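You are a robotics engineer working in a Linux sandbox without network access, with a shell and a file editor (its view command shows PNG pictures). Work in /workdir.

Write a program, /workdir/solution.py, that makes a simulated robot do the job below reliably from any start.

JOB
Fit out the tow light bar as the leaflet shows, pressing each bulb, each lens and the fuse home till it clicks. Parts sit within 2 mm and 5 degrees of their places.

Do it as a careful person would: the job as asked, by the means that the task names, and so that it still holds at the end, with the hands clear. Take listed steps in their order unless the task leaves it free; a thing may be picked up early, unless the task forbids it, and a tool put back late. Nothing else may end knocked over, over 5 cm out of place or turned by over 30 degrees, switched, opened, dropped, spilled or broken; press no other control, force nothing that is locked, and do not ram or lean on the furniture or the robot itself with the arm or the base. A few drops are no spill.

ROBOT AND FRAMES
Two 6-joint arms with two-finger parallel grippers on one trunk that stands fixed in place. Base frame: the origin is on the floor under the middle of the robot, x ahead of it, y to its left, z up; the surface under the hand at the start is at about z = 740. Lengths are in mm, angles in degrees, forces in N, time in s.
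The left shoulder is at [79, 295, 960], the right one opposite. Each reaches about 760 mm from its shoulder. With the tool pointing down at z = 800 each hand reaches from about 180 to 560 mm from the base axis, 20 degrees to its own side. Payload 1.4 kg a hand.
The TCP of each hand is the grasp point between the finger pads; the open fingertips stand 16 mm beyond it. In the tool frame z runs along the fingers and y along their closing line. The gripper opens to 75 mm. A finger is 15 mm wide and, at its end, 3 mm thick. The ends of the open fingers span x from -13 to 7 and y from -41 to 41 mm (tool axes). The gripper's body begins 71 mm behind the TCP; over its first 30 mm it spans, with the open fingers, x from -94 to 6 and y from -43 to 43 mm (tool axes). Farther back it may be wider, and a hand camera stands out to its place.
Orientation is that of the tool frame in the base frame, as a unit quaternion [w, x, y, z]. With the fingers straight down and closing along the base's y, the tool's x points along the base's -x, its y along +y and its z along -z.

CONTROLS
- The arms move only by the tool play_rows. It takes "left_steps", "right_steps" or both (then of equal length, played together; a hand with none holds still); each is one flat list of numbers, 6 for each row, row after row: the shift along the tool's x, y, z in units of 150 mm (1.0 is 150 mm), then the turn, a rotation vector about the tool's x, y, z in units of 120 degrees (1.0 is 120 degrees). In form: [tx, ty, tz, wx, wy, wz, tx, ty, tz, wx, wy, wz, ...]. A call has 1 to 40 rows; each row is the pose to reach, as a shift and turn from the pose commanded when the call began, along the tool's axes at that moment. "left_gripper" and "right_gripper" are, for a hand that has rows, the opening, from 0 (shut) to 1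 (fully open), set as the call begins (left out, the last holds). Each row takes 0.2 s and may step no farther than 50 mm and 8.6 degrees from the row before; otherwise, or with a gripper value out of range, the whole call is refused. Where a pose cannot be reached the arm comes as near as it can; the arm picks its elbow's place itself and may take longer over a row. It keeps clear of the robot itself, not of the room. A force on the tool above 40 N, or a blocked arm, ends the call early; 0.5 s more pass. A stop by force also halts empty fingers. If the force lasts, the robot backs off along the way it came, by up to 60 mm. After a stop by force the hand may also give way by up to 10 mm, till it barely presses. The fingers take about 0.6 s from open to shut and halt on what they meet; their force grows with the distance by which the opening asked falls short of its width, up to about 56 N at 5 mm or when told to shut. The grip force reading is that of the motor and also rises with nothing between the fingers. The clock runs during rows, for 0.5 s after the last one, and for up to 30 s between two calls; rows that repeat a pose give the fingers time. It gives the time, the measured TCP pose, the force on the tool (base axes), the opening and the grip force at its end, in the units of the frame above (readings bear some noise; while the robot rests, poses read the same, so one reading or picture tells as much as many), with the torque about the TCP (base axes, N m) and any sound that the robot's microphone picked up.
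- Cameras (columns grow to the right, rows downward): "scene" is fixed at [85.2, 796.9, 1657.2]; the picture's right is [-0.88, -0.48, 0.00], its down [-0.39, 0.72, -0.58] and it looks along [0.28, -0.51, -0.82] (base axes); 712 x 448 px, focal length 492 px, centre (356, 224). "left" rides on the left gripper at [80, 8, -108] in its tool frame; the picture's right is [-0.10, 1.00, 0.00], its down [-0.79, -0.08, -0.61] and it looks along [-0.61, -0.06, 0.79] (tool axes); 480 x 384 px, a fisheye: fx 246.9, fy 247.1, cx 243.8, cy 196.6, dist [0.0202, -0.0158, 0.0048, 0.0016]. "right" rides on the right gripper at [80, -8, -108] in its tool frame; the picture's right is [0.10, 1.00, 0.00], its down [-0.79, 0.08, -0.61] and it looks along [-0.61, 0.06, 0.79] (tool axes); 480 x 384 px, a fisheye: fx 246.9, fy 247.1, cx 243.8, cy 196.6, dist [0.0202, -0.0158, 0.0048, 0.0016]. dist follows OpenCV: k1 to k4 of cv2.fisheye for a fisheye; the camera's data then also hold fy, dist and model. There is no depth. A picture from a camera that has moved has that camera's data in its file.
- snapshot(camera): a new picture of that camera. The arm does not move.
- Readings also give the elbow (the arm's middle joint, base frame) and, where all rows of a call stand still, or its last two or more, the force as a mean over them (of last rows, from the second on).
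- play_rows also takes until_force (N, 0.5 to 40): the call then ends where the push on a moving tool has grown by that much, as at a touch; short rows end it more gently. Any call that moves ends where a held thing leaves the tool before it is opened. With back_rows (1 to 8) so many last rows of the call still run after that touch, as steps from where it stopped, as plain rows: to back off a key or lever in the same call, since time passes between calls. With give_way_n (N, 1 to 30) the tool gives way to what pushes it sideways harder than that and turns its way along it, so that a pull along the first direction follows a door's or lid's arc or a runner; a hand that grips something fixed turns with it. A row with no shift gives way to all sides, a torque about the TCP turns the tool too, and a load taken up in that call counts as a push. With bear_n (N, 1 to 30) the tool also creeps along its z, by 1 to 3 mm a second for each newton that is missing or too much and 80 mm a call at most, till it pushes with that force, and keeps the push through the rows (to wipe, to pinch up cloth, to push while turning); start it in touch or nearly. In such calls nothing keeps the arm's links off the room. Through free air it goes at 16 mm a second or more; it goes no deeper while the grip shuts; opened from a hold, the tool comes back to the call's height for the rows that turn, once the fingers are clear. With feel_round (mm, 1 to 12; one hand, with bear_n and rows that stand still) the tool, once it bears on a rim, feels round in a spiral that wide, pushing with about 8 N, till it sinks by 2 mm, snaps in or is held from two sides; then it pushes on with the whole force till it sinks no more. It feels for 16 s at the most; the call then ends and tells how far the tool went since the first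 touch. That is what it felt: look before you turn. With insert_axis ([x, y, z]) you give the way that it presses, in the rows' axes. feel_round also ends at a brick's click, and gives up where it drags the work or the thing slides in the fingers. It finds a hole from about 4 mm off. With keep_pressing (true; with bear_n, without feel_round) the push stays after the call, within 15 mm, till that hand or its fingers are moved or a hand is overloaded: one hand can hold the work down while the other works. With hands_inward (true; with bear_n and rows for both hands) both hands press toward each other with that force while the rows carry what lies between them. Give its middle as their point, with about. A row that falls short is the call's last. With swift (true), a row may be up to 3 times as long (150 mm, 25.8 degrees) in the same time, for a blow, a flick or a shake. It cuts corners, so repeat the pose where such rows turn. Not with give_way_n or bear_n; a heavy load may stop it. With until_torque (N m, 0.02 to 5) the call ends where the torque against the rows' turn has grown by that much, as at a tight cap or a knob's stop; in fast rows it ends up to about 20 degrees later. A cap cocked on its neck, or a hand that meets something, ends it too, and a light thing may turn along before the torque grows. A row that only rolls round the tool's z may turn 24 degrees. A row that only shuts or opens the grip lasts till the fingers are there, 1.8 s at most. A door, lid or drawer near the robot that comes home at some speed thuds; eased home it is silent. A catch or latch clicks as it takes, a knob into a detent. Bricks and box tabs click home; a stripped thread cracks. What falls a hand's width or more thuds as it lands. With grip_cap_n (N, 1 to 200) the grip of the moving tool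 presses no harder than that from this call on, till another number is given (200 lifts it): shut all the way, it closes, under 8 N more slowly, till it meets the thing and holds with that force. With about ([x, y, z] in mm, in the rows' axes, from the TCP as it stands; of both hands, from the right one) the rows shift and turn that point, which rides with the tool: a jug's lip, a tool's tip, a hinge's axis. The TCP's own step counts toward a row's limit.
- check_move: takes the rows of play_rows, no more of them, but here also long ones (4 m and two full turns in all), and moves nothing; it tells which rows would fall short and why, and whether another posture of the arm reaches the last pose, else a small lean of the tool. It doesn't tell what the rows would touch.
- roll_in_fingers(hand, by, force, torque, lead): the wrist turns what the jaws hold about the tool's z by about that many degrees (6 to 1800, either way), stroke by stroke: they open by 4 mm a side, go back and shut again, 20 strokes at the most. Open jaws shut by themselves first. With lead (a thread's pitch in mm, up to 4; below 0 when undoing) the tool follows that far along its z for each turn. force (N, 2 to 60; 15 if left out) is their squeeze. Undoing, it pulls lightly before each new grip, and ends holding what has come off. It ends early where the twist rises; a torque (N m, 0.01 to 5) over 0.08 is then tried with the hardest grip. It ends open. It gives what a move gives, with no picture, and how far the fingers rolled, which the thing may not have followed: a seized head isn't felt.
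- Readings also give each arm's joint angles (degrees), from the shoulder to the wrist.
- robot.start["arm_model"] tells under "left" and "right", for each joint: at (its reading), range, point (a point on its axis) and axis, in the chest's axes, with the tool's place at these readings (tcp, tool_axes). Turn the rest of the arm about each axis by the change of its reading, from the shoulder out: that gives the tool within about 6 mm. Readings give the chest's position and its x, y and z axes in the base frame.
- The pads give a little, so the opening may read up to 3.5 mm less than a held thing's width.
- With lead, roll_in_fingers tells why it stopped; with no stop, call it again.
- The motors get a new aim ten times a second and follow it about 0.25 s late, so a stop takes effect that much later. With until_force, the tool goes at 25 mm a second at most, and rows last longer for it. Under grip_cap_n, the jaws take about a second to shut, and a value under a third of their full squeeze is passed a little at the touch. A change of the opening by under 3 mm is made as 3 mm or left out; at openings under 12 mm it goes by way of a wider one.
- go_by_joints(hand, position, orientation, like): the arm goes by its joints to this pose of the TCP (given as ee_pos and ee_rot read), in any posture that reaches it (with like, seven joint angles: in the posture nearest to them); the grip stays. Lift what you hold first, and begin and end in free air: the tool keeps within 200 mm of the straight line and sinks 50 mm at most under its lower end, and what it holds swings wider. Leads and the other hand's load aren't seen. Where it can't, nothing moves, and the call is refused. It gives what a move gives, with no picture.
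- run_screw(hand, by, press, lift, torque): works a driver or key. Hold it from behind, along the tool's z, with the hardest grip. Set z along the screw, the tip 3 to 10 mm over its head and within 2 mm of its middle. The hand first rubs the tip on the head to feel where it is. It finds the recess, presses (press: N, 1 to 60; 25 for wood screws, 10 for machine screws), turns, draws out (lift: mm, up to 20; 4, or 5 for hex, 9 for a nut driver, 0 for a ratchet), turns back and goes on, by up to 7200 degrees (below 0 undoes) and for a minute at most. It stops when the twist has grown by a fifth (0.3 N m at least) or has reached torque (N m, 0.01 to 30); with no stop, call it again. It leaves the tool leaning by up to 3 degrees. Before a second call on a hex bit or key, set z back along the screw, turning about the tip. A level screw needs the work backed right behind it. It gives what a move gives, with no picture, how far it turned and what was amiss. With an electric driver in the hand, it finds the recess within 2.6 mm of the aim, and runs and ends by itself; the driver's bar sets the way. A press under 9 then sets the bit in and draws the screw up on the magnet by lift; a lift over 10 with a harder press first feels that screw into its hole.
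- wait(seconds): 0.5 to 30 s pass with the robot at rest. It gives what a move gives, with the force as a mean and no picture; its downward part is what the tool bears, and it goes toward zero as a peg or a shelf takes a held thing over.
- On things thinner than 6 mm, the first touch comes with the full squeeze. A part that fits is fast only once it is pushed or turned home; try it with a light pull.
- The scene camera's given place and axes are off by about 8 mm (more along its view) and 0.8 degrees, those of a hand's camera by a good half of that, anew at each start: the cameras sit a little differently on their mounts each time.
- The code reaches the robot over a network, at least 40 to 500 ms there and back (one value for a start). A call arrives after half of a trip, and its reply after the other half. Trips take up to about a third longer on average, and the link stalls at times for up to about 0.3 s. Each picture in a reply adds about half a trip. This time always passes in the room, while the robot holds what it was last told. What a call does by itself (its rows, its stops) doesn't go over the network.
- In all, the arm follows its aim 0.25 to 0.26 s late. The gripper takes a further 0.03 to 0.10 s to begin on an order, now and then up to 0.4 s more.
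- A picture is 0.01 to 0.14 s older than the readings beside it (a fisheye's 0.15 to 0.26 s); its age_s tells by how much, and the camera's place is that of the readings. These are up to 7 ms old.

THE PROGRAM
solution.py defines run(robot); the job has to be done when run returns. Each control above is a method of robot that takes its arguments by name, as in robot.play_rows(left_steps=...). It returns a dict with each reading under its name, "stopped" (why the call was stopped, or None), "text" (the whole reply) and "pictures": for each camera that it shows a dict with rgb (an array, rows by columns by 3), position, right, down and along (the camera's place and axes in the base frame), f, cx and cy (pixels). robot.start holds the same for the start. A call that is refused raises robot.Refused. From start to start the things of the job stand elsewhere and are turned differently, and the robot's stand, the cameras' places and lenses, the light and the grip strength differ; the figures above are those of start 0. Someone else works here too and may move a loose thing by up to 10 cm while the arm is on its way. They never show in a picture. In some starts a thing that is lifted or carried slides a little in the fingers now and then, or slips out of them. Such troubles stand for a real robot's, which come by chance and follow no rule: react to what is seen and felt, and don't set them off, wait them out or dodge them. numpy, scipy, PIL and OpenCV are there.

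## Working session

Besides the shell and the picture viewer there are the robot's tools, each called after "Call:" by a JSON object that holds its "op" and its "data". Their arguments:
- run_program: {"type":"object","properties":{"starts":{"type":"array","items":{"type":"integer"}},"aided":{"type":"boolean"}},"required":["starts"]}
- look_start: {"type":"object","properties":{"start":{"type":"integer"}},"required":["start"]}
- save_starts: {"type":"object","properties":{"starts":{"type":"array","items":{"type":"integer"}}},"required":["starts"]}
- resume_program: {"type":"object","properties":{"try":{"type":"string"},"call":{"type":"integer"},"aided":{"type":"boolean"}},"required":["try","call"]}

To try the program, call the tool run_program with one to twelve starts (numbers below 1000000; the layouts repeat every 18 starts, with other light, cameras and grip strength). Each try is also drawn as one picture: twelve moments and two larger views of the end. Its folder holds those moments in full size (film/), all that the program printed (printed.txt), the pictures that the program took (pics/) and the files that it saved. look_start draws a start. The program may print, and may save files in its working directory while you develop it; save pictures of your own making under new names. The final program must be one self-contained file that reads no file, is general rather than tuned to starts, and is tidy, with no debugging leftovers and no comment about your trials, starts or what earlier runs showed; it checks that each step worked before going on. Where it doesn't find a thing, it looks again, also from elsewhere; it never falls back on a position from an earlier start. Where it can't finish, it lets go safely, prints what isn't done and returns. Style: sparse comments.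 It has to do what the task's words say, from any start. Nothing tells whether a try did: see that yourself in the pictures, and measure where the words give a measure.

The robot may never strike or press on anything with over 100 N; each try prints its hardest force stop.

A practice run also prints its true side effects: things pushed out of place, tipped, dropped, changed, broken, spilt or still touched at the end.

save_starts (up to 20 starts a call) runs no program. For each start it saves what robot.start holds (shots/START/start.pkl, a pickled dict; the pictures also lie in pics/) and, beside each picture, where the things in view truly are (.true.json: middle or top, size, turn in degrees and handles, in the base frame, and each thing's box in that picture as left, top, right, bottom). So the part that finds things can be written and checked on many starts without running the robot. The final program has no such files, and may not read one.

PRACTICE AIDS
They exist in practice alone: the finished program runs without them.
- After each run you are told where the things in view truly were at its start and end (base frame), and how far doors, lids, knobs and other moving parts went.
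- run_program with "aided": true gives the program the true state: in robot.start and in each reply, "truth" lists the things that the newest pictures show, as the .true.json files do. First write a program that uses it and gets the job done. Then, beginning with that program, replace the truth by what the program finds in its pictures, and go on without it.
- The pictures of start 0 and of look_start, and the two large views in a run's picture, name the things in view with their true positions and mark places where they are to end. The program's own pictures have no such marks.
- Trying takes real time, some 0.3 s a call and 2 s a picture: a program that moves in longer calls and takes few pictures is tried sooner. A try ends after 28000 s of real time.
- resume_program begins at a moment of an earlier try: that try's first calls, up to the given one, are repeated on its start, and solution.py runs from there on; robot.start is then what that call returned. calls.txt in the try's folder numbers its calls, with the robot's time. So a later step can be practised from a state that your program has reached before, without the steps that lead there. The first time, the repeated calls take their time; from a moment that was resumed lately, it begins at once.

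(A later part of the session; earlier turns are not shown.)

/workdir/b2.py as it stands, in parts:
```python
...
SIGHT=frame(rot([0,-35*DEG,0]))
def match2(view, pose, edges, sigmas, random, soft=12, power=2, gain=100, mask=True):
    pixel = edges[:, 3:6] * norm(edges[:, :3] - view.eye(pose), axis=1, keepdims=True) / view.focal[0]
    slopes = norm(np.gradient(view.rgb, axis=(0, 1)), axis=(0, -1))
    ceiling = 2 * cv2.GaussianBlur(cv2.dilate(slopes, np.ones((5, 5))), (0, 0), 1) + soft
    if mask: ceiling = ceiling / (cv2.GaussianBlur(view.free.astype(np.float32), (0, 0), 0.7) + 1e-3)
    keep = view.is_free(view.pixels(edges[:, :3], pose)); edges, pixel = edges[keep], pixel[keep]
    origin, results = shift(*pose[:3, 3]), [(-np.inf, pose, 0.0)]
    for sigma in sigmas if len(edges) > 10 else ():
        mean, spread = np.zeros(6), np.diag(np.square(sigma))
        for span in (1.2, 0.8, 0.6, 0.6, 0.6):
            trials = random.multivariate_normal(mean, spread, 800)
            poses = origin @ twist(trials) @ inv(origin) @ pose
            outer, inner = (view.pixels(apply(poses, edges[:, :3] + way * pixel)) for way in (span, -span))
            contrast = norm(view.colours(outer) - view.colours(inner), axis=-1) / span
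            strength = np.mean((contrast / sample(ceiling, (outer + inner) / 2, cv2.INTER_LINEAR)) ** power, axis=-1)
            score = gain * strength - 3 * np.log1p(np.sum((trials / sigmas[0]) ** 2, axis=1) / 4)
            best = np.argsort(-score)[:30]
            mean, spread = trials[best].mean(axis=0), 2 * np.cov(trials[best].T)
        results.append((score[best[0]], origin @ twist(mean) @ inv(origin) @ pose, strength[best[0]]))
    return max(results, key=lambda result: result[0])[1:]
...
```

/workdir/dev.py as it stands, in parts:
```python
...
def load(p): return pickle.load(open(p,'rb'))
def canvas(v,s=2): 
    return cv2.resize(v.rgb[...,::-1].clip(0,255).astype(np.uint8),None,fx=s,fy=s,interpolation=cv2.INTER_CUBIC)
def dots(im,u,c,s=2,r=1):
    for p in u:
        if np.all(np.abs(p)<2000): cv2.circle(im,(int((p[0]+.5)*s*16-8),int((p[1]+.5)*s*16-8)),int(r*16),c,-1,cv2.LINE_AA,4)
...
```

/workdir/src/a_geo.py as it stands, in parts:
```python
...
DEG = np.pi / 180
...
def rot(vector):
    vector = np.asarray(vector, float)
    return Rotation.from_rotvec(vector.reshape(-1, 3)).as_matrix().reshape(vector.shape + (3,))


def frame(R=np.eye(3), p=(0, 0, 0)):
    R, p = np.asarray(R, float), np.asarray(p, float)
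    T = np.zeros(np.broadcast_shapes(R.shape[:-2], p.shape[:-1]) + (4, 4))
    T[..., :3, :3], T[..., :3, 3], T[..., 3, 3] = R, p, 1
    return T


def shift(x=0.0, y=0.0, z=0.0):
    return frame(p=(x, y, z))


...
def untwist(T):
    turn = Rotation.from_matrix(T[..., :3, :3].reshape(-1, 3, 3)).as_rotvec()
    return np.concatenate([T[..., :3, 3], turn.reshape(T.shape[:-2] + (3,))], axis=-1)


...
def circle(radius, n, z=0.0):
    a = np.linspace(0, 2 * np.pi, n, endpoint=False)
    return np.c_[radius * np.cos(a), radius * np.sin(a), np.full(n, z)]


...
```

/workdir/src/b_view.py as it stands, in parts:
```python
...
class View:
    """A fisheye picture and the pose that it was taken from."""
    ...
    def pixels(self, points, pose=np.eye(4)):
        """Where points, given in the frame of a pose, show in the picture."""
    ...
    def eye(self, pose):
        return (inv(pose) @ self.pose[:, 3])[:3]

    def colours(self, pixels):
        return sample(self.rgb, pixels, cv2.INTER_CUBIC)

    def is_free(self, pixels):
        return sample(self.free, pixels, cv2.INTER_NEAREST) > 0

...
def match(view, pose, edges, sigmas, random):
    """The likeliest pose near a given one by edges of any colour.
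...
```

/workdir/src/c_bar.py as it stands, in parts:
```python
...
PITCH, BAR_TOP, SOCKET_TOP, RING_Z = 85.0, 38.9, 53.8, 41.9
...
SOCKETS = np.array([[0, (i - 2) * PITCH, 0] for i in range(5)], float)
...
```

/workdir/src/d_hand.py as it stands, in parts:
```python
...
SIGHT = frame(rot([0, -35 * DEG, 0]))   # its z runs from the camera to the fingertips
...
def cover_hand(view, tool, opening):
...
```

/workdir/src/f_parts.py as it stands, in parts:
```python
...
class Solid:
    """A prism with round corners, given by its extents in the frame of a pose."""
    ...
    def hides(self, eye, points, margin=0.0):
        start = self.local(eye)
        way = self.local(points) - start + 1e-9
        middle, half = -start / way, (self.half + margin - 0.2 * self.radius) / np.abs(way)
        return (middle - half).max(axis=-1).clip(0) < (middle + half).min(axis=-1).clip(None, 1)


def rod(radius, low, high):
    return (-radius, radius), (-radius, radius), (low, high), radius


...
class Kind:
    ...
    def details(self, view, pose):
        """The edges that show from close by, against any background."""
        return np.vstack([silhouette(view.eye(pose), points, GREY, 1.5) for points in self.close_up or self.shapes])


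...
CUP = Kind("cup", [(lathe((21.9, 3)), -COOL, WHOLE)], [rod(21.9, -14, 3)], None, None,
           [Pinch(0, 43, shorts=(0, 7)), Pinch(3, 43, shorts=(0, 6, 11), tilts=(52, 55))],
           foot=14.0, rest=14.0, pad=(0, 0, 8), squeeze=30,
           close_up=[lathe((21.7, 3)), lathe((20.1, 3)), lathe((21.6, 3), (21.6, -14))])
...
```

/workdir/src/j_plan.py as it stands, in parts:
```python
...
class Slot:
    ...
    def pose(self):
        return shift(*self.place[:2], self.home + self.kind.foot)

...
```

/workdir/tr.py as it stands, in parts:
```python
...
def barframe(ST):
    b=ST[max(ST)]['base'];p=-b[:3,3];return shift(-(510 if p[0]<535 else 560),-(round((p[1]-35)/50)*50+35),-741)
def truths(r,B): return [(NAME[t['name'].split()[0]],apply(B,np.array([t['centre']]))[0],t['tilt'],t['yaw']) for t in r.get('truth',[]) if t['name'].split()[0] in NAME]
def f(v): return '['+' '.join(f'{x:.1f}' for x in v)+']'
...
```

```bash
cd /workdir && cat src/b_view.py src/c_bar.py src/d_hand.py; cat dev.py; ls runs/030_start108/pics | tail -32 | head -20
```

```text
# ------------------------------------------------------------------ vision

GREY = np.array([0.4, 0.45, 0.15])
COOL = np.array([0.0, 0.3, 0.7])


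class View:
    """A fisheye picture and the pose that it was taken from."""

    def __init__(self, picture, pose):
        self.rgb = cv2.GaussianBlur(picture["rgb"].astype(np.float32), (0, 0), 0.6)
        self.focal = np.array([picture["f"], picture["fy"]])
        self.centre = np.array([picture["cx"], picture["cy"]])
        self.dist = np.r_[np.asarray(picture["dist"])[::-1], 1.0]
        self.pose = pose
        rows, columns = np.indices(self.rgb.shape[:2])
        self.free = (np.hypot(columns - self.centre[0], rows - self.centre[1]) < 262).astype(np.uint8)

    def pixels(self, points, pose=np.eye(4)):
        """Where points, given in the frame of a pose, show in the picture."""
        T = inv(self.pose) @ pose
        local = points @ T[:3, :3].T + T[:3, 3]
        off = norm(local[..., :2], axis=-1) + 1e-9
        angle = np.arctan2(off, local[..., 2])
        scale = angle * np.polyval(self.dist, angle ** 2) / off
        return local[..., :2] * scale[..., None] * self.focal + self.centre

    def rays(self, pixels):
        flat = (pixels - self.centre) / self.focal
        bent = norm(flat, axis=-1, keepdims=True) + 1e-9
        angle = bent
        for _ in range(4):
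            angle = bent / np.polyval(self.dist, angle ** 2)
        return np.concatenate([flat / bent * np.sin(angle), np.cos(angle)], -1) @ self.pose[:3, :3].T

    def on_level(self, pixels, z):
        rays, eye = self.rays(pixels), self.pose[:3, 3]
        return eye + rays * (z - eye[2]) / np.minimum(rays[..., 2:], -1e-3)

    def eye(self, pose):
        return (inv(pose) @ self.pose[:, 3])[:3]

    def colours(self, pixels):
        return sample(self.rgb, pixels, cv2.INTER_CUBIC)

    def is_free(self, pixels):
        return sample(self.free, pixels, cv2.INTER_NEAREST) > 0

    def cover(self, points, pose, margin):
        """Marks the convex outline of something in the foreground as hiding what is behind."""
        hull = cv2.convexHull(self.pixels(points, pose).round().astype(np.int32))
        cv2.fillConvexPoly(self.free, hull, 0)
        cv2.polylines(self.free, [hull], True, 0, 2 * margin + 1)


def sample(image, pixels, method):
    grid = pixels.reshape(-1, pixels.shape[-2] if pixels.ndim > 2 else 1, 2).astype(np.float32)
    if not grid.size:
        return np.zeros(pixels.shape[:-1] + image.shape[2:])
    return cv2.remap(image, grid, None, method).reshape(pixels.shape[:-1] + image.shape[2:])


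# An edge sample is a row: its point, the direction across it, and the mix of
# red, green and blue that rises in that direction.

def creases(points, tangents, mix, radius=0.0, face=(0, 0, 0)):
    extra = np.r_[mix, radius, face]
    return np.c_[points, tangents, np.tile(extra, (len(points), 1))]


def straight(a, b, n, mix, **more):
    a, b = np.array(a, float), np.array(b, float)
    points = a + (b - a) * (np.arange(n)[:, None] + 0.5) / n
    return creases(points, np.tile(unit(b - a), (n, 1)), mix, **more)


def round_crease(centre, radius, n, mix, sense=1, bead=0.0):
    ring = circle(1.0, n)
    return creases(centre + radius * ring, sense * np.cross(UP, ring), mix, bead)


def seen_from(eye, table):
    """Edge samples of creases and round beads."""
    points, face = table[:, :3], table[:, 10:13]
    across = unit(np.cross(points - eye, table[:, 3:6]))
    facing = dot(unit(eye - points), face) >= 0.1 * norm(face, axis=1)
    return np.c_[points + across * table[:, 9:10], across, table[:, 6:9]][facing]


def silhouette(eye, points, mix, spacing=2.0):
    """Edge samples round the outline of a convex body."""
    ahead = unit(points.mean(axis=0) - eye)
    across = np.linalg.svd(ahead[None])[2][1:]
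    flat = (points - eye) @ across.T / ((points - eye) @ ahead)[:, None]
    hull = points[cv2.convexHull(1000 * flat.astype(np.float32), returnPoints=False).ravel()]
    steps = np.roll(hull, -1, axis=0) - hull
    lengths = norm(np.cross(steps, ahead), axis=1)
    ends = np.cumsum(lengths)
    at = np.arange(spacing / 2, ends[-1], spacing)
    side = np.searchsorted(ends, at)
    found = hull[side] + steps[side] * (1 - (ends[side] - at) / lengths[side])[:, None]
    out = unit(np.cross(found - eye, steps[side]))
    out *= np.sign(dot(out, found - points.mean(axis=0)))[:, None]
    return np.c_[found, out, np.tile(mix, (len(found), 1))]


def find_edges(view, pose, edges, reach, least):
    """Offsets in pixels to the real edges, their slopes by the pose, and which were found."""
    points, across = edges[:, :3], edges[:, 3:6]
    size = norm(points - view.eye(pose), axis=1, keepdims=True) / view.focal[0]
    steps = np.arange(-reach - 1, reach + 1.01, 0.5)
    lines = view.pixels(points[:, None] + (across * size)[:, None] * steps[:, None], pose)
    profile = dot(view.colours(lines), edges[:, None, 6:9])
    rise, steps = profile[:, 2:] - profile[:, :-2], steps[1:-1]
    best = np.argmax((rise * (1 - 0.3 * np.abs(steps) / reach))[:, 1:-1], axis=1) + 1
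    each = np.arange(len(edges))
    before, peak, after = rise[each, best - 1], rise[each, best], rise[each, best + 1]
    offset = steps[best] + 0.25 * (after - before) / np.maximum(2 * peak - before - after, 1e-3)
    found = (peak > least) & (peak >= np.maximum(before, after)) & view.is_free(lines[each, best + 1])
    return np.where(found, offset, 0), np.c_[across, np.cross(points, across)] / size, found


class Fit:
    """Moves a pose till its outline lies on the edges in the views; sigma is its freedom along the outer axes."""

    def __init__(self, views, pose, outline, sigma, reaches, least=8.0):
        start, axes = pose, np.kron(np.eye(2), pose[:3, :3])
        prior = axes.T @ np.diag(1 / np.square(sigma)) @ axes
        for reach in reaches:
            parts = [find_edges(view, pose, outline(view, pose), reach, least) for view in views]
            offset, slope, found = (np.concatenate(part) for part in zip(*parts))
            offset, slope = offset[found], slope[found]
            drift, step = untwist(inv(start) @ pose), np.zeros(6)
            for scale in np.geomspace(reach / 2, 0.25 + reach / 12, 5):
                weight = 1 / (1 + ((offset - slope @ step) / scale) ** 2) / (0.5 + reach / 4) ** 2
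                self.information = slope.T @ (slope * weight[:, None])
                step = np.linalg.solve(self.information + prior, slope.T @ (weight * offset) - prior @ drift)
            pose = pose @ twist(step)
        self.pose = pose
        self.hits = int(np.sum(np.abs(offset - slope @ step) < 0.7))
        self.share = self.hits / max(len(found), 1)


def match(view, pose, edges, sigmas, random):
    """The likeliest pose near a given one by edges of any colour.

    The first sigma is the usual error along the outer axes; the others are believed if the picture is clear.
    """
    edges = edges[view.is_free(view.pixels(edges[:, :3], pose))]
    pixel = edges[:, 3:6] * norm(edges[:, :3] - view.eye(pose), axis=1, keepdims=True) / view.focal[0]
    origin, results = shift(*pose[:3, 3]), [(-np.inf, pose)]
    for sigma in sigmas if len(edges) > 10 else ():
        mean, spread = np.zeros(6), np.diag(np.square(sigma))
        for span in (1.2, 0.8, 0.6, 0.6, 0.6):
            trials = random.multivariate_normal(mean, spread, 800)
            poses = origin @ twist(trials) @ inv(origin) @ pose
            outer, inner = (view.colours(view.pixels(apply(poses, edges[:, :3] + way * pixel))) for way in (span, -span))
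            contrast = norm(outer - inner, axis=-1) / span
            strength = np.mean(contrast / (contrast + 30), axis=-1)
            score = 100 * strength - 3 * np.log1p(np.sum((trials / sigmas[0]) ** 2, axis=1) / 4)
            best = np.argsort(-score)[:30]
            mean, spread = trials[best].mean(axis=0), 2 * np.cov(trials[best].T)
        results.append((score[best[0]], origin @ twist(mean) @ inv(origin) @ pose))
    return max(results, key=lambda result: result[0])[1]


# ----------------------------------------------------------------- the bar

PITCH, BAR_TOP, SOCKET_TOP, RING_Z = 85.0, 38.9, 53.8, 41.9
BAR_X, BAR_Y = (-48.3, 37.3), (-279.4, 229.8)
HOLDER = np.array([0.0, -244.8, 53.7])
SOCKETS = np.array([[0, (i - 2) * PITCH, 0] for i in range(5)], float)


def bar_creases():
    rows = []
    front = dict(face=(-1, 0, 0))
    for i, socket in enumerate(SOCKETS):
        rows += [round_crease(socket + RING_Z * UP, 28.16, 24, GREY, sense, 2.77) for sense in (1, -1)]
        rows.append(round_crease(socket + SOCKET_TOP * UP, 6.98, 12, GREY))
        left = 204.8 - 98.81 * i
        stripe = [(-48.2, left, 32.1), (-48.2, left - 64.3, 32.1), (-48.2, left - 64.3, 17.4), (-48.2, left, 17.4)]
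        rows += [straight(stripe[k], stripe[(k + 1) % 4], 6 - 2 * (k % 2), -COOL, **front) for k in range(4)]
    (near, far), (right, left), z = BAR_X, BAR_Y, BAR_TOP - 3
    rows += [straight((far - 3, right + 8, z), (far - 3, left - 8, z), 50, -COOL, radius=3),
             straight((far - 8, left - 3, z), (near + 8, left - 3, z), 10, -COOL, radius=3, face=(0, -1, 0)),
             straight((near + 8, right + 3, z), (far - 8, right + 3, z), 10, -COOL, radius=3, face=(0, 1, 0))]
    block = HOLDER[:2] + np.array([(-7.5, 17.45), (-7.5, -17.45), (7.5, -17.45), (7.5, 17.45)])
    for a, b in zip(block, np.roll(block, -1, axis=0)):
        out, n = np.cross(np.r_[unit(b - a), 0], UP), int(norm(b - a) / 3.4)
        rows += [straight(np.r_[a, BAR_TOP], np.r_[b, BAR_TOP], n, GREY, face=out),
                 straight(np.r_[a, HOLDER[2]], np.r_[b, HOLDER[2]], n, GREY, face=-out)]
    return np.vstack(rows)


BAR_CREASES = bar_creases()


def fit_bar(view, pose, sigma, reaches, solids=()):
    eye = view.eye(pose)
    edges = seen_from(eye, BAR_CREASES)
    keep = view.is_free(view.pixels(edges[:, :3], pose)) & (norm(edges[:, :3] - eye, axis=1) < 520)
    for solid in solids:
        keep &= ~solid.hides(eye, edges[:, :3], 1.0)
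    return Fit([view], pose, lambda *_: edges[keep], sigma, reaches)


def is_covered(view, socket):
    """Whether the white floor round a socket is hidden by the dark mirror of a cup."""
    floor = socket + np.vstack([circle(radius, 36, BAR_TOP) for radius in (14, 17, 20)])
    floor = floor[~Solid(shift(*socket), *rod(11, 0, SOCKET_TOP + 1)).hides(view.pose[:3, 3], floor, 2)]
    inside, around = (view.colours(pixels[view.is_free(pixels)])[:, 2]
                      for pixels in map(view.pixels, (floor, socket + circle(35, 48, BAR_TOP))))
    return min(len(inside), len(around)) > 15 and np.mean(inside < 0.3 * np.percentile(around, 75)) > 0.1


def ring_pairs(view):
    """Pairs of neighbouring black rings, best first, from a plan view at their height."""
    cell, xs, ys = 2.0, np.arange(-260, 260, 2.0), np.arange(-700, 700, 2.0)
    grid = np.stack(np.broadcast_arrays(xs[:, None], ys, RING_Z), -1)
    plan = (view.colours(view.pixels(grid)) @ COOL).astype(np.float32)
    radius = cell * np.hypot(*(np.indices((37, 37)) - 18))
    ring = -np.exp(-((radius - 28) / 4) ** 2) - 0.7 * (radius < 9)
    match = cv2.matchTemplate(plan, ring.astype(np.float32), cv2.TM_CCOEFF)
    peaks = np.argwhere(match == cv2.dilate(match, np.ones((21, 21))))
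    peaks = peaks[np.argsort(-match[tuple(peaks.T)])[:25]]
    centres, scores = grid[tuple(peaks.T + 18)], match[tuple(peaks.T)]
    pairs = [(min(scores[i], scores[k]), i, k) for i, k in itertools.permutations(range(len(peaks)), 2)
             if 68 < centres[k, 1] - centres[i, 1] < 104 and abs(centres[k, 0] - centres[i, 0]) < 30]
    return [(centres[i], centres[k]) for _, i, k in sorted(pairs, reverse=True)]


def search_bar(view):
    """Fits of the bar, a socket apart from each other, when the view's pose is only roughly known."""
    eye, guesses = view.pose[:3, 3], [np.eye(4)]
    for a, b in ring_pairs(view)[:3]:
        a, b = (eye + (p - eye) * PITCH / norm(b - a) for p in (a, b))
        turn = spin(np.arctan2(a[0] - b[0], b[1] - a[1]))
        guesses += [shift(*a) @ turn @ shift(*-(socket + RING_Z * UP)) for socket in SOCKETS[:4]]
    sigma = [10, 10, 10, 0.05, 0.05, 0.05]
    best = max((fit_bar(view, guess, sigma, (8, 5, 3, 2)) for guess in guesses), key=lambda fit: fit.hits)
    return [fit_bar(view, best.pose @ shift(y=n * PITCH), sigma, (6, 4, 3, 2, 1.5, 1.5)) for n in range(-3, 4)]


# ---------------------------------------------------------------- the hand

FULL_OPENING = 75.0
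FINGER_FRONT = 6.0
# Sections of a finger in tool axes: z, x of the back edge, inner and outer face beyond the half opening.
FINGER = np.array([[12.5, -5, 0, 2.7], [1.5, -14, -0.2, 4.6], [-13.5, -29, 0.8, 7.2], [-31.5, -48, 2.6, 14.6],
                   [-47.5, -75, 3.7, 21.4], [-55, -94, 4.2, 24], [-72, -94, 4.5, 24]])
FINGERTIP = FINGER[0, 0]
SIGHT = frame(rot([0, -35 * DEG, 0]))   # its z runs from the camera to the fingertips


def finger_outline(opening):
    rows = []
    for side in (1, -1):
        line = [(back, side * (opening / 2 + inner), z) for z, back, inner, _ in FINGER[3::-1]]
        line.append((FINGER_FRONT, side * opening / 2, FINGERTIP))
        line += [(FINGER_FRONT, side * (opening / 2 + outer), z) for z, _, _, outer in FINGER[:5]]
        line = line[::-side]
        rows += [straight(a, b, 5, (1, 0, 0)) for a, b in zip(line, line[1:])]
    return np.vstack(rows)


def cover_hand(view, tool, opening):
    for side in (1, -1):
        sections = [corners((back, FINGER_FRONT), side * (opening / 2 + np.array([inner, outer])), (z,))
                    for z, back, inner, outer in FINGER]
        for a, b in zip(sections, sections[1:]):
            view.cover(np.vstack([a, b]), tool, 2)
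    view.cover(corners((-94, 8), np.linspace(-43, 43, 5), (-64, -110)), tool, 3)


def finger_points():
    """Points on the shut fingers, and the side that each opens to."""
    rows = []
    for z in (12.5, 7, 1.5, -6, -13.5, -22, -31.5, -37, -42, -47.5, -55, -72):
        back, inner, outer = (np.interp(-z, -FINGER[:, 0], FINGER[:, k]) for k in (1, 2, 3))
        for x, side in itertools.product(np.linspace(back, FINGER_FRONT, 3 + int(-back / 18)), (1, -1)):
            rows += [(x, side * y, z, side) for y in (inner, outer)]
    return np.array(rows)


FINGER_POINTS = finger_points()


def hand_balls(opening, mount):
    """Balls (x, y, z, radius) that stand for the fingers, the body and the camera."""
    camera = mount[:3, 3] - 11 * mount[:3, 2]
    body = [(x, y, -82, 15) for x in (-80, -56, -32, -8) for y in (-29, 0, 29)]
    body += [(-44, 0, -115, 32), (-44, 0, -145, 32), (-80, 0, -105, 22), (-44, 0, -185, 65), (*camera, 17)]
    body += [(*(camera + share * ((-14, 0, -135) - camera)), 10) for share in (0.25, 0.5, 0.75)]
    spread = np.outer(np.r_[FINGER_POINTS[:, 3], np.zeros(len(body))], (0, 0.5, 0, 0))
    return np.vstack([FINGER_POINTS * (1, 1, 1, 0), body]) + np.multiply.outer(opening, spread)
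import glob,pickle,time,sys
from tools import *
for f in sorted(glob.glob('/workdir/src/[a-y]_*.py')): exec(compile(open(f).read(),f,'exec'))
np.set_printoptions(linewidth=220,suppress=True,precision=2)
def load(p): return pickle.load(open(p,'rb'))
def canvas(v,s=2): 
    return cv2.resize(v.rgb[...,::-1].clip(0,255).astype(np.uint8),None,fx=s,fy=s,interpolation=cv2.INTER_CUBIC)
def dots(im,u,c,s=2,r=1):
    for p in u:
        if np.all(np.abs(p)<2000): cv2.circle(im,(int((p[0]+.5)*s*16-8),int((p[1]+.5)*s*16-8)),int(r*16),c,-1,cv2.LINE_AA,4)
def ortho(v,o,eu,ev,us,vs,res=.25,step=10,T=np.eye(4)):
    U,Vv=np.meshgrid(np.arange(us[0],us[1],res),np.arange(vs[0],vs[1],res))
    P=np.array(o,float)+U[...,None]*np.array(eu)+Vv[...,None]*np.array(ev)
    im=(255*(v.colours(v.pixels(P,T)).clip(0,255)/255)**.7).astype(np.uint8)[...,::-1].copy();ov=im.copy()
    for u in range(-500,500,step):
        x=int(round((u-us[0])/res));y=int(round((u-vs[0])/res))
        if 0<=x<im.shape[1]: cv2.line(ov,(x,0),(x,im.shape[0]),(0,255,255),1);cv2.putText(im,str(u),(x+2,12),0,.35,(255,255,0))
        if 0<=y<im.shape[0]: cv2.line(ov,(0,y),(im.shape[1],y),(0,255,255),1);cv2.putText(im,str(u),(2,y-2),0,.35,(255,255,0))
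    return cv2.addWeighted(im,.8,ov,.2,0)
def survey(run):
    N=load(f'runs/{run}/notes.pkl');V=[]
    for side,q,pic,tool,mount in N['views']:
        v=View(pic,tool@mount);cover_hand(v,tool,75);v.side=side;v.picture=pic;V.append(v)
    return N,V
def mosaic(V,z=0,res=1.,xs=(-520,420),ys=(-700,700)):
    X,Y=np.meshgrid(np.arange(xs[1],xs[0],-res),np.arange(ys[1],ys[0],-res),indexing='ij');P=np.stack([X,Y,0*X+z],-1)
    best=np.zeros(X.shape);im=np.zeros(X.shape+(3,))
    for v in V:
        u=v.pixels(P);d=v.pose[:3,3]-P;w=v.is_free(u)*d[...,2]**2/norm(d,axis=-1)**3
        m=w>best;im[m]=v.colours(u)[m];best=np.maximum(best,w)
    im=im.clip(0,255).astype(np.uint8)[...,::-1].copy()
    for x in range(-500,500,100):
        r=int((xs[1]-x)/res);cv2.line(im,(0,r),(12,r),(0,255,255));cv2.putText(im,str(x),(14,r+4),0,.4,(0,255,255))
    for y in range(-700,700,100):
        c=int((ys[1]-y)/res);cv2.line(im,(c,0),(c,12),(0,255,255));cv2.putText(im,str(y),(c-12,24),0,.4,(0,255,255))
    return im
def true_parts(run,N):
    S=load(f'runs/{run}/calls.pkl')[0];out=[]
    for t in S['truth']:
        k={'reflector':'cup','push-in':'bulb','amber':'amber lens','red':'red lens','white':'white lens','green':'fuse'}.get(t['name'].split()[0])
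        if k: out.append((k,apply(N['base'],np.array([t['centre']]))[0],t['yaw'],t['tilt']))
    return out
RUNS=sorted([p.split('/')[-2] for p in glob.glob('/workdir/runs/01[4-6]_*/notes.pkl')],key=lambda r:int(r.split('start')[1]))
def model(d):
    m=ArmModel.__new__(ArmModel);m.__dict__.update(d);return m
def robot_base(N):
    ms=[model(d) for d in N['models'].values()]
    return shift(*np.mean([(m.tool(q)-m.base@chain(q)[0])[:3,3] for m in ms for q,_,_ in m.sightings],axis=0))
COL={'cup':(255,255,0),'bulb':(255,0,255),'white lens':(255,0,0),'red lens':(0,255,0),'amber lens':(0,0,255),'fuse':(0,255,255)}
141_left.json
141_left.png
144_left.json
144_left.png
146_left.json
146_left.png
148_left.json
148_left.png
150_left.json
150_left.png
152_left.json
152_left.png
155_left.json
155_left.png
157_left.json
157_left.png
160_right.json
160_right.png
162_right.json
162_right.png
```

```bash
cd /workdir && cat > v50.py <<'E'
from dev import *
S,L=load('runs/030_start108/calls.pkl')
ims=[]
for k in (83,94,99,101):
    im=L[k-1][2]['pictures']['left']['rgb'][...,::-1]
    ims.append(cv2.resize(im[90:330,120:380] if k!=101 else im[60:300,120:380],None,fx=2.2,fy=2.2,interpolation=cv2.INTER_CUBIC))
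cv2.imwrite('v50.png',np.vstack([np.hstack(ims[:2]),np.hstack(ims[2:])]))
E
python v50.py; cat bench.py | head -60
```

```text
"""in-hand matcher benchmark"""
from tr import *
from tr import f
import os
K={k.name:k for k in KINDS}
if not os.path.exists('cases.pkl'):
    C=[]
    for d in load('held.pkl'):
        kind=K[d['kind']];L=d['looks'][:2]
        if len(L)<2: continue
        cz=CZ.get(kind.name,12.5)
        res=[l['tool'][:3,:3].T@(l['truth'][1]-(l['tool']@d['prior']@[0,0,cz,1])[:3]) for l in L]
        tl=[l['truth'][2]-np.degrees(np.arccos(np.clip((l['tool']@d['prior'])[2,2],-1,1))) for l in L]
        if np.abs(tl).max()>3.5 or norm(res[0]-res[1])>3.5: print('skip',d['run'],d['k'],kind.name,f(res[0]),f(res[1]),f(tl));continue
        r=np.mean(res,0)*(1,0,1)
        if norm(r)>3: print('slid',d['run'],d['k'],kind.name,f(res[0]),f(res[1]),f(tl))
        for n,l in enumerate(L): C.append(dict(run=d['run'],k=l['k'],n=n,kind=kind.name,prior=d['prior'],ref=shift(*r)@d['prior'],pic=l['pic'],mount=l['mount'],opening=l['opening']))
    pickle.dump(C,open('cases.pkl','wb'))
C=load('cases.pkl')
def view_of(c):
    v=View(c['pic'],c['mount']);cover_hand(v,np.eye(4),c['opening']);return v
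def bench(est,kinds,modes=('none','slide','pivot'),step=1,show=4):
    for name in kinds:
        kind=K[name];cases=[c for c in C if c['kind']==name][::step]
        for mode in modes:
            rnd=np.random.default_rng(0);E=[];t=time.time()
            for c in cases:
                P=c['prior'];a=rnd.uniform(0,6.28);s=rnd.choice([-1,1]);o=shift(*P[:3,3])
                if mode=='slide': P=shift(5*np.cos(a),0,5*np.sin(a))@P
                if mode=='pivot': P=o@frame(rot([0,s*8*DEG,0]))@inv(o)@P
                Q=est(view_of(c),kind,P,np.random.default_rng(1));foot=np.array([0,0,-kind.foot,1]);ref=c['ref']
                d=ref[:3,:3].T@((Q-ref)@foot)[:3];hx=ref[:3,:3].T@np.cross([0,1,0],ref[:3,2]);hy=ref[:3,:3].T@[0,1,0]
                E.append((d@hx,d@hy,d[2],untwist(Q@inv(ref))[4]/DEG))
            E=np.array(E);e=norm(E[:,:2],axis=1);w=np.argsort(-e)[:show]
            print(f'{name[:5]:5} {mode:5} n{len(E)} mean',f(E.mean(0)),'sd',f(E.std(0)),'pct',f(np.percentile(e,[50,90,97,100])),[(cases[i]['run'][1:].replace('start',''),cases[i]['k']) for i in w],f'{(time.time()-t)/len(E):.2f}s',flush=True)
def old(v,kind,P,rnd): return match(v,P,kind.details(v,P),kind.slack,rnd)[0]
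if __name__=='__main__':
    bench(lambda v,k,P,r:P,['bulb','cup','red lens','white lens','fuse'],['none'],show=0)
    bench(old,['bulb','cup','red lens','white lens','fuse'],show=2)
```

View /workdir/v50.png

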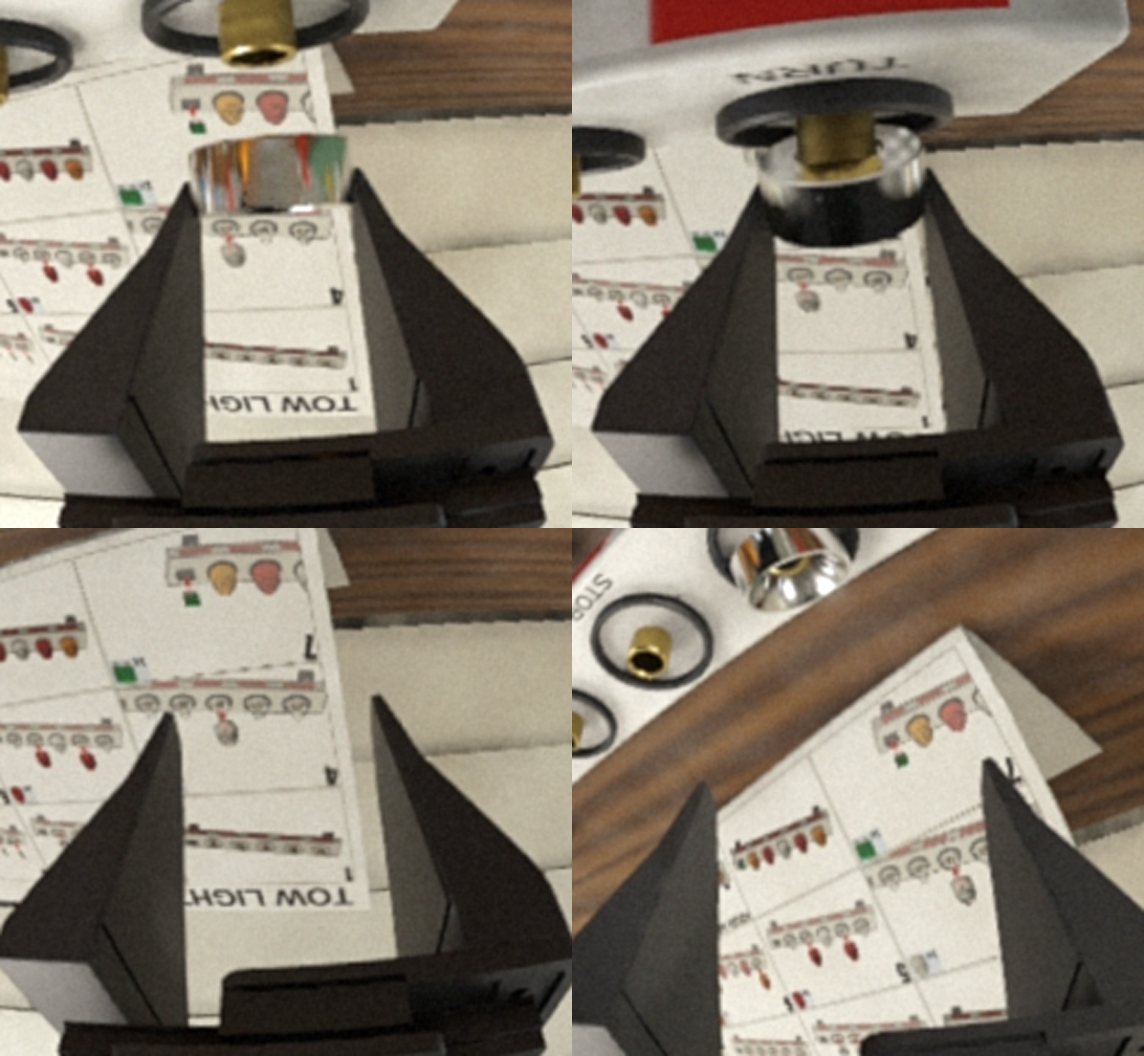

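```bash
cd /workdir && grep -h -c "MOVE cup.*cup [1-5]" runs/02[1-9]_*/log.txt runs/030_*/log.txt | paste -sd+ | bc; grep -E "cup [1-5] (is not home|does not go in)" runs/02[1-9]_*/log.txt runs/030_*/log.txt runs/026_*/printed.txt | cut -c1-120; echo; grep -h "seated" runs/02[1-9]_*/log.txt | awk '{print $NF}' | sort -n | tail -8 | xargs; grep -h "MOVE cup.*cup [1-5]" runs/02[1-6]_*/log.txt | awk '{print int($NF)}' | sort -n | uniq -c | xargs; echo; cat runs/026_*/printed.txt | sed 's/[0-9]/N/g' | sort | uniq -c | sort -rn | head -30
```

```text
runs/021_start20/log.txt:124 TROUBLE cup 2 is not home False
runs/021_start27/log.txt:127 TROUBLE cup 3 is not home False
runs/021_start29/log.txt:108 TROUBLE cup 3 is not home False
runs/021_start29/log.txt:146 TROUBLE cup 3 is not home False
runs/021_start29/log.txt:343 TROUBLE cup 2 is not home False
runs/023_start27/log.txt:121 TROUBLE cup 3 is not home False
runs/030_start108/log.txt:102 TROUBLE cup 5 is not home

2.50 2.52 2.53 2.61 2.74 2.81 2.99 3.53
2 8 2 12 8 16 66 20 16 24 8 28 5 32 13 36 6 40 5 44 1 48 2 52

     12 Setback: no fuse is in sight and in reach
     10 All parts are fitted.
      8 Setback: no cup is in sight and in reach
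      3 Setback: the cup is not between the fingers as it should be
      3 Setback: no room to take the cup this way
      1 Stopped: no fuse could be fitted
      1 Stopped: no cup could be fitted
      1 Setback: the fingers do not get round the part
      1 Setback: the bulb is no longer there
      1 Setback: right arm: stopped in row N (right hand): the held thing left the tool; the commanded pose is now the measured one
      1 Setback: lost the fuse
      1 Not fitted: fuse
      1 Not fitted: cup N, bulb N, bulb N, bulb N, bulb N, bulb N, white lens N, red lens N, red lens N, amber lens N, amber lens N, fusebash: bc: command not found
```

```bash
cd /workdir && cat > an50.py <<'E'
from tr import *
from tr import f
import bench
run='030_start108';S,L=load(f'runs/{run}/calls.pkl');ST=load(f'runs/{run}/states.pkl')
k=94;s=ST[k-1]['left'];v=View(L[k-1][2]['pictures']['left'],s['mount']);cover_hand(v,np.eye(4),41.4)
def est(extra):
    def e(v,kind,P,rnd):
        v=copy.copy(v);v.pose=inv(SIGHT)@v.pose;p=inv(SIGHT)@P
        return SIGHT@match(v,p,kind.details(v,p),np.vstack([kind.slack]+extra),rnd)
    return e
P=s['load'][1]
for extra in ([],[(2,.3,2,.01,.35,.01)],[(3,.3,3,.01,.25,.01)],[(3,.3,3,.03,.4,.03)]):
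    print(extra,[ (lambda Q:(f((Q-P)[:3,3]),f(untwist(Q@inv(P))[3:]/DEG)))(est(extra)(v,CUP,P,np.random.default_rng(i))) for i in range(4)])
E
python an50.py
```

```text
[] [('[-9.0 -0.7 -2.0]', '[0.6 -3.0 0.2]'), ('[-7.5 -1.1 -3.9]', '[0.4 -2.9 -0.5]'), ('[-8.3 -0.9 -2.8]', '[0.1 -2.9 -0.8]'), ('[-6.8 -1.2 -4.7]', '[0.3 -2.9 -0.8]')]
[(2, 0.3, 2, 0.01, 0.35, 0.01)] [('[-9.0 -0.7 -2.0]', '[0.6 -3.0 0.2]'), ('[-7.5 -1.1 -3.9]', '[0.4 -2.9 -0.5]'), ('[-8.3 -0.9 -2.8]', '[0.1 -2.9 -0.8]'), ('[-6.8 -1.2 -4.7]', '[0.3 -2.9 -0.8]')]
[(3, 0.3, 3, 0.01, 0.25, 0.01)] [('[-9.0 -0.7 -2.0]', '[0.6 -3.0 0.2]'), ('[-7.5 -1.1 -3.9]', '[0.4 -2.9 -0.5]'), ('[-8.3 -0.9 -2.8]', '[0.1 -2.9 -0.8]'), ('[-6.8 -1.2 -4.7]', '[0.3 -2.9 -0.8]')]
[(3, 0.3, 3, 0.03, 0.4, 0.03)] [('[-9.0 -0.7 -2.0]', '[0.6 -3.0 0.2]'), ('[-7.5 -1.1 -3.9]', '[0.4 -2.9 -0.5]'), ('[-8.3 -0.9 -2.8]', '[0.1 -2.9 -0.8]'), ('[-6.8 -1.2 -4.7]', '[0.3 -2.9 -0.8]')]
```

```bash
cd /workdir && cat > an51.py <<'E'
from tr import *
from tr import f
import inspect
src=open('src/b_view.py').read();src=src[src.index('def match'):].replace('def match','def match2').replace('key=lambda result: result[0])[1]','key=lambda result: result[0])')
exec(src)
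run='030_start108';S,L=load(f'runs/{run}/calls.pkl');ST=load(f'runs/{run}/states.pkl')
ims=[]
for k in (83,94):
  s=ST[k-1]['left'];v=View(L[k-1][2]['pictures']['left'],s['mount']);cover_hand(v,np.eye(4),41.4)
  v.pose=inv(SIGHT)@v.pose;P=inv(SIGHT)@s['load'][1];o=shift(*P[:3,3]);row=[]
  for a in (-28,-14,0,14,28):
    p=o@frame(rot([0,a*DEG,0]))@inv(o)@P
    sc,Q=match2(v,p,CUP.details(v,p),[(1.5,.3,1.5,.01,.1,.01),(4,.3,4,.01,.1,.01)],np.random.default_rng(0))
    print(k,a,round(sc,1),f((Q-P)[:3,3]),f(untwist(Q@inv(P))[3:]/DEG))
    im=canvas(v,3);dots(im,v.pixels(CUP.details(v,Q)[:,:3],Q),(0,0,255),3);row.append(im[330:690,540:900])
  ims.append(np.hstack(row))
cv2.imwrite('v51.png',np.vstack(ims))
E
python an51.py
```

```text
83 -28 54.3 [-2.7 -0.1 -0.3] [0.4 -11.3 0.0]
83 -14 66.3 [-0.2 0.2 -0.2] [-0.1 -0.2 -0.4]
83 0 69.2 [-0.2 0.2 -0.4] [0.0 -0.1 -0.2]
83 14 56.4 [-0.4 0.1 1.0] [0.1 0.4 -0.4]
83 28 49.9 [0.1 0.3 0.2] [-0.3 1.2 -0.4]
94 -28 67.9 [-1.4 -0.3 -0.8] [0.1 -23.9 -0.2]
94 -14 67.0 [-1.4 -0.3 -1.8] [0.1 -23.6 -0.3]
94 0 60.8 [-6.0 -0.5 2.2] [0.2 -10.1 -0.1]
94 14 66.7 [0.6 0.0 -0.3] [0.1 24.0 0.2]
94 28 68.5 [0.6 0.0 -0.2] [0.0 24.1 0.1]
```

View /workdir/v51.png

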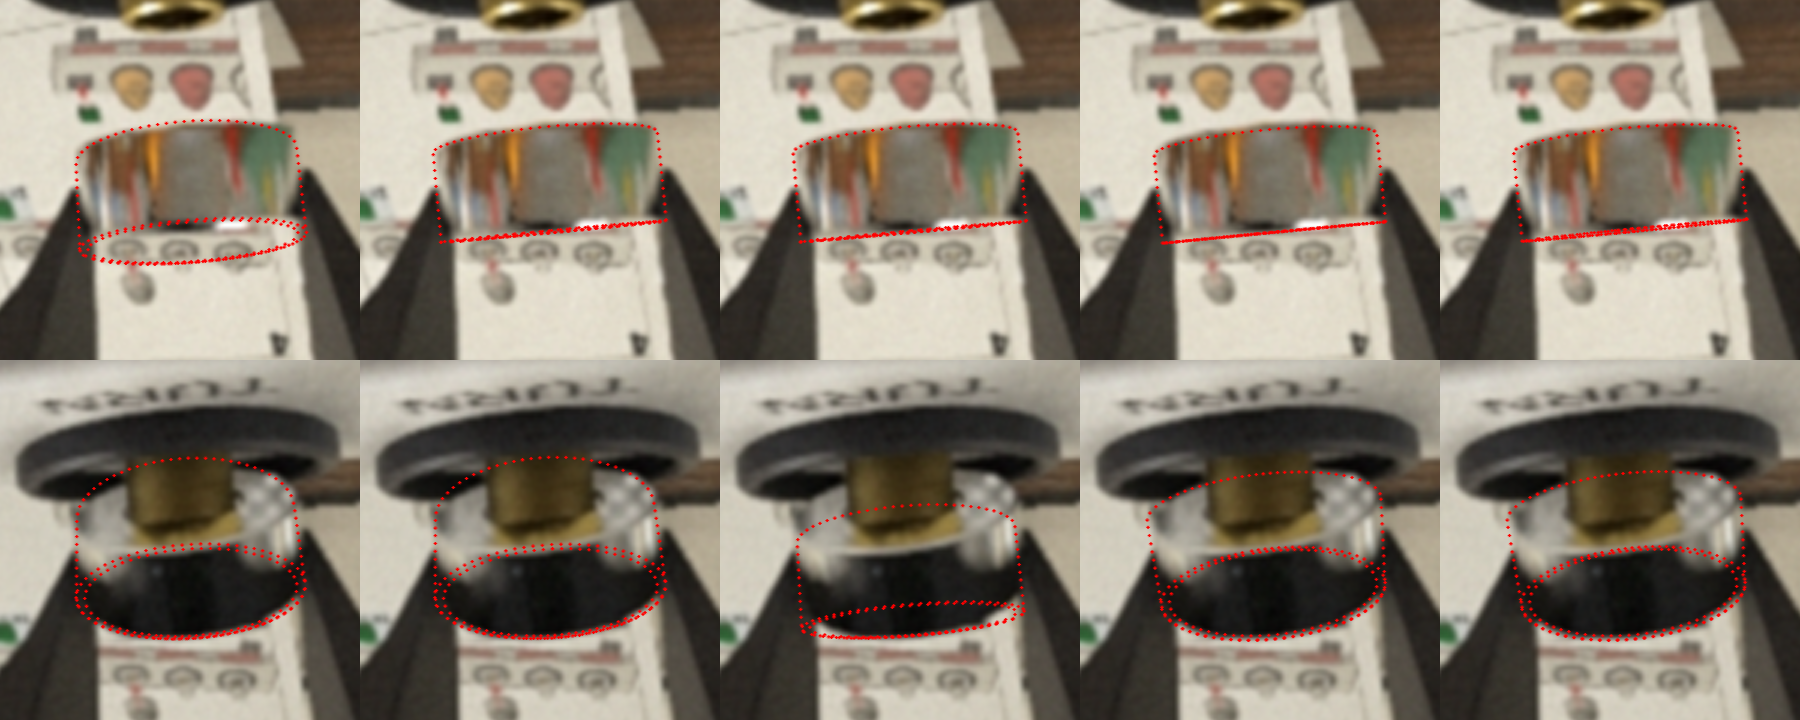

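```bash
cd /workdir && cat > an52.py <<'E'
import glob,re,numpy as np,collections
J=collections.defaultdict(list);T=collections.defaultdict(list)
for p in sorted(glob.glob('runs/02[2-9]_*/log.txt')+glob.glob('runs/03*/log.txt')):
    kind=None;stepped=False;n=0
    for l in open(p):
        w=l.split()
        if len(w)<2: continue
        if w[1]=='MOVE': kind=w[2];stepped=False;lean=float(w[-1]);n=0
        elif w[1]=='step': stepped=True
        elif w[1]=='touch': n+=1
        elif w[1]=='end': T[kind].append((lean,n))
        elif w[1]=='held' and stepped:
            v=np.array(re.findall(r'-?\d+\.\d+',l),float);J[kind].append((np.linalg.norm(v[:3]),abs(v[4]),p[5:-8],w[0]))
for k,v in J.items():
    print(k,len(v),np.percentile([x[0] for x in v],[50,90,97]).round(1),[(round(float(a),1),float(b),c,d) for a,b,c,d in sorted(v)[-5:]])
t=np.array(T['cup'])
for a,b in ((0,18),(18,26),(26,38),(38,46),(46,60)):
    m=(t[:,0]>=a)&(t[:,0]<b);print(a,b,m.sum(),t[m,1].mean().round(2),t[m,1].max())
E
python an52.py
```

```text
fuse 26 [0.1 0.4 2.7] [(0.3, 0.0, '022_start11', '127'), (0.3, 0.0, '022_start1', '118'), (0.5, 0.0, '029_start12', '186'), (0.9, 0.0, '024_start34', '249'), (7.9, 0.0, '024_start18', '235')]
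red 11 [0.2 0.6 0.8] [(0.3, 0.3, '023_start35', '673'), (0.4, 0.4, '023_start21', '596'), (0.5, 0.3, '023_start31', '853'), (0.6, 0.6, '023_start32', '694'), (0.9, 0.7, '023_start32', '638')]
amber 10 [0.2 0.5 0.8] [(0.2, 0.4, '023_start21', '674'), (0.3, 0.7, '023_start30', '733'), (0.3, 0.4, '023_start22', '750'), (0.4, 0.2, '023_start34', '817'), (1.0, 0.4, '023_start27', '1019')]
cup 33 [0.2 0.5 1. ] [(0.5, 1.3, '023_start34', '142'), (0.5, 0.1, '023_start34', '175'), (0.6, 1.1, '023_start26', '94'), (0.7, 0.7, '023_start33', '180'), (8.5, 3.0, '030_start108', '94')]
white 12 [0.3 0.7 0.8] [(0.4, 0.3, '023_start30', '586'), (0.4, 0.3, '023_start27', '752'), (0.6, 0.3, '023_start28', '481'), (0.7, 0.2, '023_start34', '638'), (0.8, 1.2, '023_start26', '669')]
bulb 7 [0.2 0.4 0.5] [(0.1, 0.0, '024_start18', '180'), (0.2, 0.0, '024_start35', '166'), (0.2, 0.0, '023_start32', '318'), (0.2, 0.0, '023_start35', '297'), (0.5, 0.0, '024_start24', '135')]
0 18 3 0.0 0.0
18 26 35 0.17 2.0
26 38 17 0.71 3.0
38 46 5 0.2 1.0
46 60 12 1.08 4.0
```

```bash
cd /workdir && cat > an53.py <<'E'
from tr import *
from tr import f
def stats(view, socket):
    floor = socket + np.vstack([circle(radius, 36, BAR_TOP) for radius in (14, 17, 20)])
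    floor = floor[~Solid(shift(*socket), *rod(11, 0, SOCKET_TOP + 1)).hides(view.pose[:3, 3], floor, 2)]
    inside, around = (view.colours(pixels[view.is_free(pixels)])[:, 2] for pixels in map(view.pixels, (floor, socket + circle(35, 48, BAR_TOP))))
    if min(len(inside), len(around)) <= 15: return None
    w=np.percentile(around,75)
    ring=socket+circle(28.2,48,RING_Z+1);ring=ring[~Solid(shift(*socket), *rod(11, 0, SOCKET_TOP + 1)).hides(view.pose[:3, 3], ring, 2)]
    px=view.pixels(ring);r=view.colours(px[view.is_free(px)])[:,2]
    return np.mean(inside<.3*w),np.mean(inside<.5*w),np.mean(r>.5*w)
R={'bare':[],'cup':[],'cocked':[]}
for run in sorted(glob.glob('runs/030_*'))+sorted(glob.glob('runs/029_*')):
    S,L=load(f'{run}/calls.pkl');ST=load(f'{run}/states.pkl');B=barframe(ST);T=[]
    for k,(n,kw,r) in enumerate(L):
        if 'truth' in r: T=truths(r,B)
        if n!='snapshot' or k<60: continue
        side=kw['camera'];s=ST.get(k+1,ST[k])[side]
        if s['load']: continue
        v=View(r['pictures'][side],s['pose']@s['mount']);cover_hand(v,s['pose'],75)
        for so in SOCKETS:
            e=v.pose[:3,3]-so-(0,0,40)
            if norm(e)>330 or e[2]/norm(e)<.6: continue
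            st=stats(v,so)
            if st is None: continue
            c=[t for t in T if t[0]=='cup' and norm((t[1]-so)[:2])<12]
            R['bare' if not c else 'cup' if c[0][2]<8 else 'cocked'].append((*st,norm(e),e[2]/norm(e)))
for k,v in R.items():
    v=np.array(v);print(k,len(v));print(np.percentile(v[:,:3],[0,5,50,95,99,100],axis=0).T)
print(np.array(R['cocked']))
E
python an53.py
```

```text
bare 94
[[0.  0.  0.  0.  0.  0. ]
 [0.  0.  0.  0.  0.  0. ]
 [0.  0.  0.  0.1 0.2 0.3]]
cup 2
[[0.5 0.5 0.5 0.5 0.5 0.5]
 [0.7 0.7 0.8 0.8 0.8 0.8]
 [0.2 0.2 0.2 0.2 0.2 0.2]]
cocked 6
[[0.  0.  0.1 0.2 0.2 0.2]
 [0.1 0.1 0.3 0.6 0.6 0.6]
 [0.2 0.3 0.3 0.6 0.7 0.8]]
[[  0.1   0.3   0.3 230.8   0.9]
 [  0.1   0.2   0.3 325.5   0.9]
 [  0.    0.4   0.3 252.7   0.7]
 [  0.1   0.3   0.3 251.5   1. ]
 [  0.    0.1   0.2 305.5   0.8]
 [  0.2   0.6   0.8 253.5   0.9]]
```

```bash
cd /workdir && ls runs/*/calls.pkl | wc -l; df -h . | tail -1; sed -i "s#sorted(glob.glob('runs/030_\*'))+sorted(glob.glob('runs/029_\*'))#[p[:-10] for p in sorted(glob.glob('runs/0[23]*/calls.pkl')) if p[5:8] in ('023','024','025','030')]#" an53.py && cat >> an53.py <<'E'
np.set_printoptions(precision=3)
for k,v in R.items():
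    v=np.array(v);print(k,len(v));print(np.percentile(v[:,:2],[0,1,5,50,95,99,100],axis=0).T)
v=np.array(R['bare']);print(v[np.argsort(-v[:,1])[:12]])
print(np.array(R['cocked']))
E
time python an53.py | tail -40
```

```text
120
/dev/vda        252G   13G   69G  16% /
[[0.  0.  0.4 0.9 1.  1. ]
 [0.  0.  0.7 1.  1.  1. ]
 [0.  0.  0.3 0.4 0.5 0.8]]
cocked 6
[[0.  0.  0.1 0.2 0.2 0.2]
 [0.1 0.1 0.3 0.6 0.6 0.6]
 [0.2 0.3 0.3 0.6 0.7 0.8]]
[[  0.1   0.3   0.3 230.8   0.9]
 [  0.1   0.2   0.3 325.5   0.9]
 [  0.    0.4   0.3 252.7   0.7]
 [  0.1   0.3   0.3 251.5   1. ]
 [  0.    0.1   0.2 305.5   0.8]
 [  0.2   0.6   0.8 253.5   0.9]]
bare 521
[[0.    0.    0.    0.    0.532 0.97  1.   ]
 [0.    0.    0.    0.    0.957 1.    1.   ]]
cup 964
[[0.    0.    0.    0.434 0.875 1.    1.   ]
 [0.    0.    0.    0.742 1.    1.    1.   ]]
cocked 6
[[0.    0.001 0.004 0.056 0.166 0.183 0.188]
 [0.066 0.073 0.101 0.258 0.57  0.614 0.625]]
[[  0.935   1.      0.083 253.652   0.764]
 [  0.969   1.      0.043 260.673   0.669]
 [  0.844   1.      0.062 210.326   0.829]
 [  0.845   1.      0.062 274.101   0.883]
 [  0.925   1.      0.037 314.267   0.814]
 [  1.      1.      0.    261.009   0.786]
 [  0.77    1.      0.083 215.992   0.766]
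 [  0.906   1.      0.    315.87    0.821]
 [  0.82    1.      0.062 217.353   0.769]
 [  0.956   1.      0.104 285.359   0.867]
 [  0.871   1.      0.07  298.485   0.693]
 [  0.97    1.      0.062 288.517   0.779]]
[[  0.061   0.258   0.333 230.832   0.857]
 [  0.052   0.208   0.333 325.507   0.89 ]
 [  0.016   0.403   0.255 252.743   0.682]
 [  0.101   0.258   0.312 251.486   0.97 ]
 [  0.      0.066   0.25  305.517   0.771]
 [  0.188   0.625   0.75  253.526   0.949]]
real	0m11.155s
user	0m9.443s
sys	0m1.598s
```

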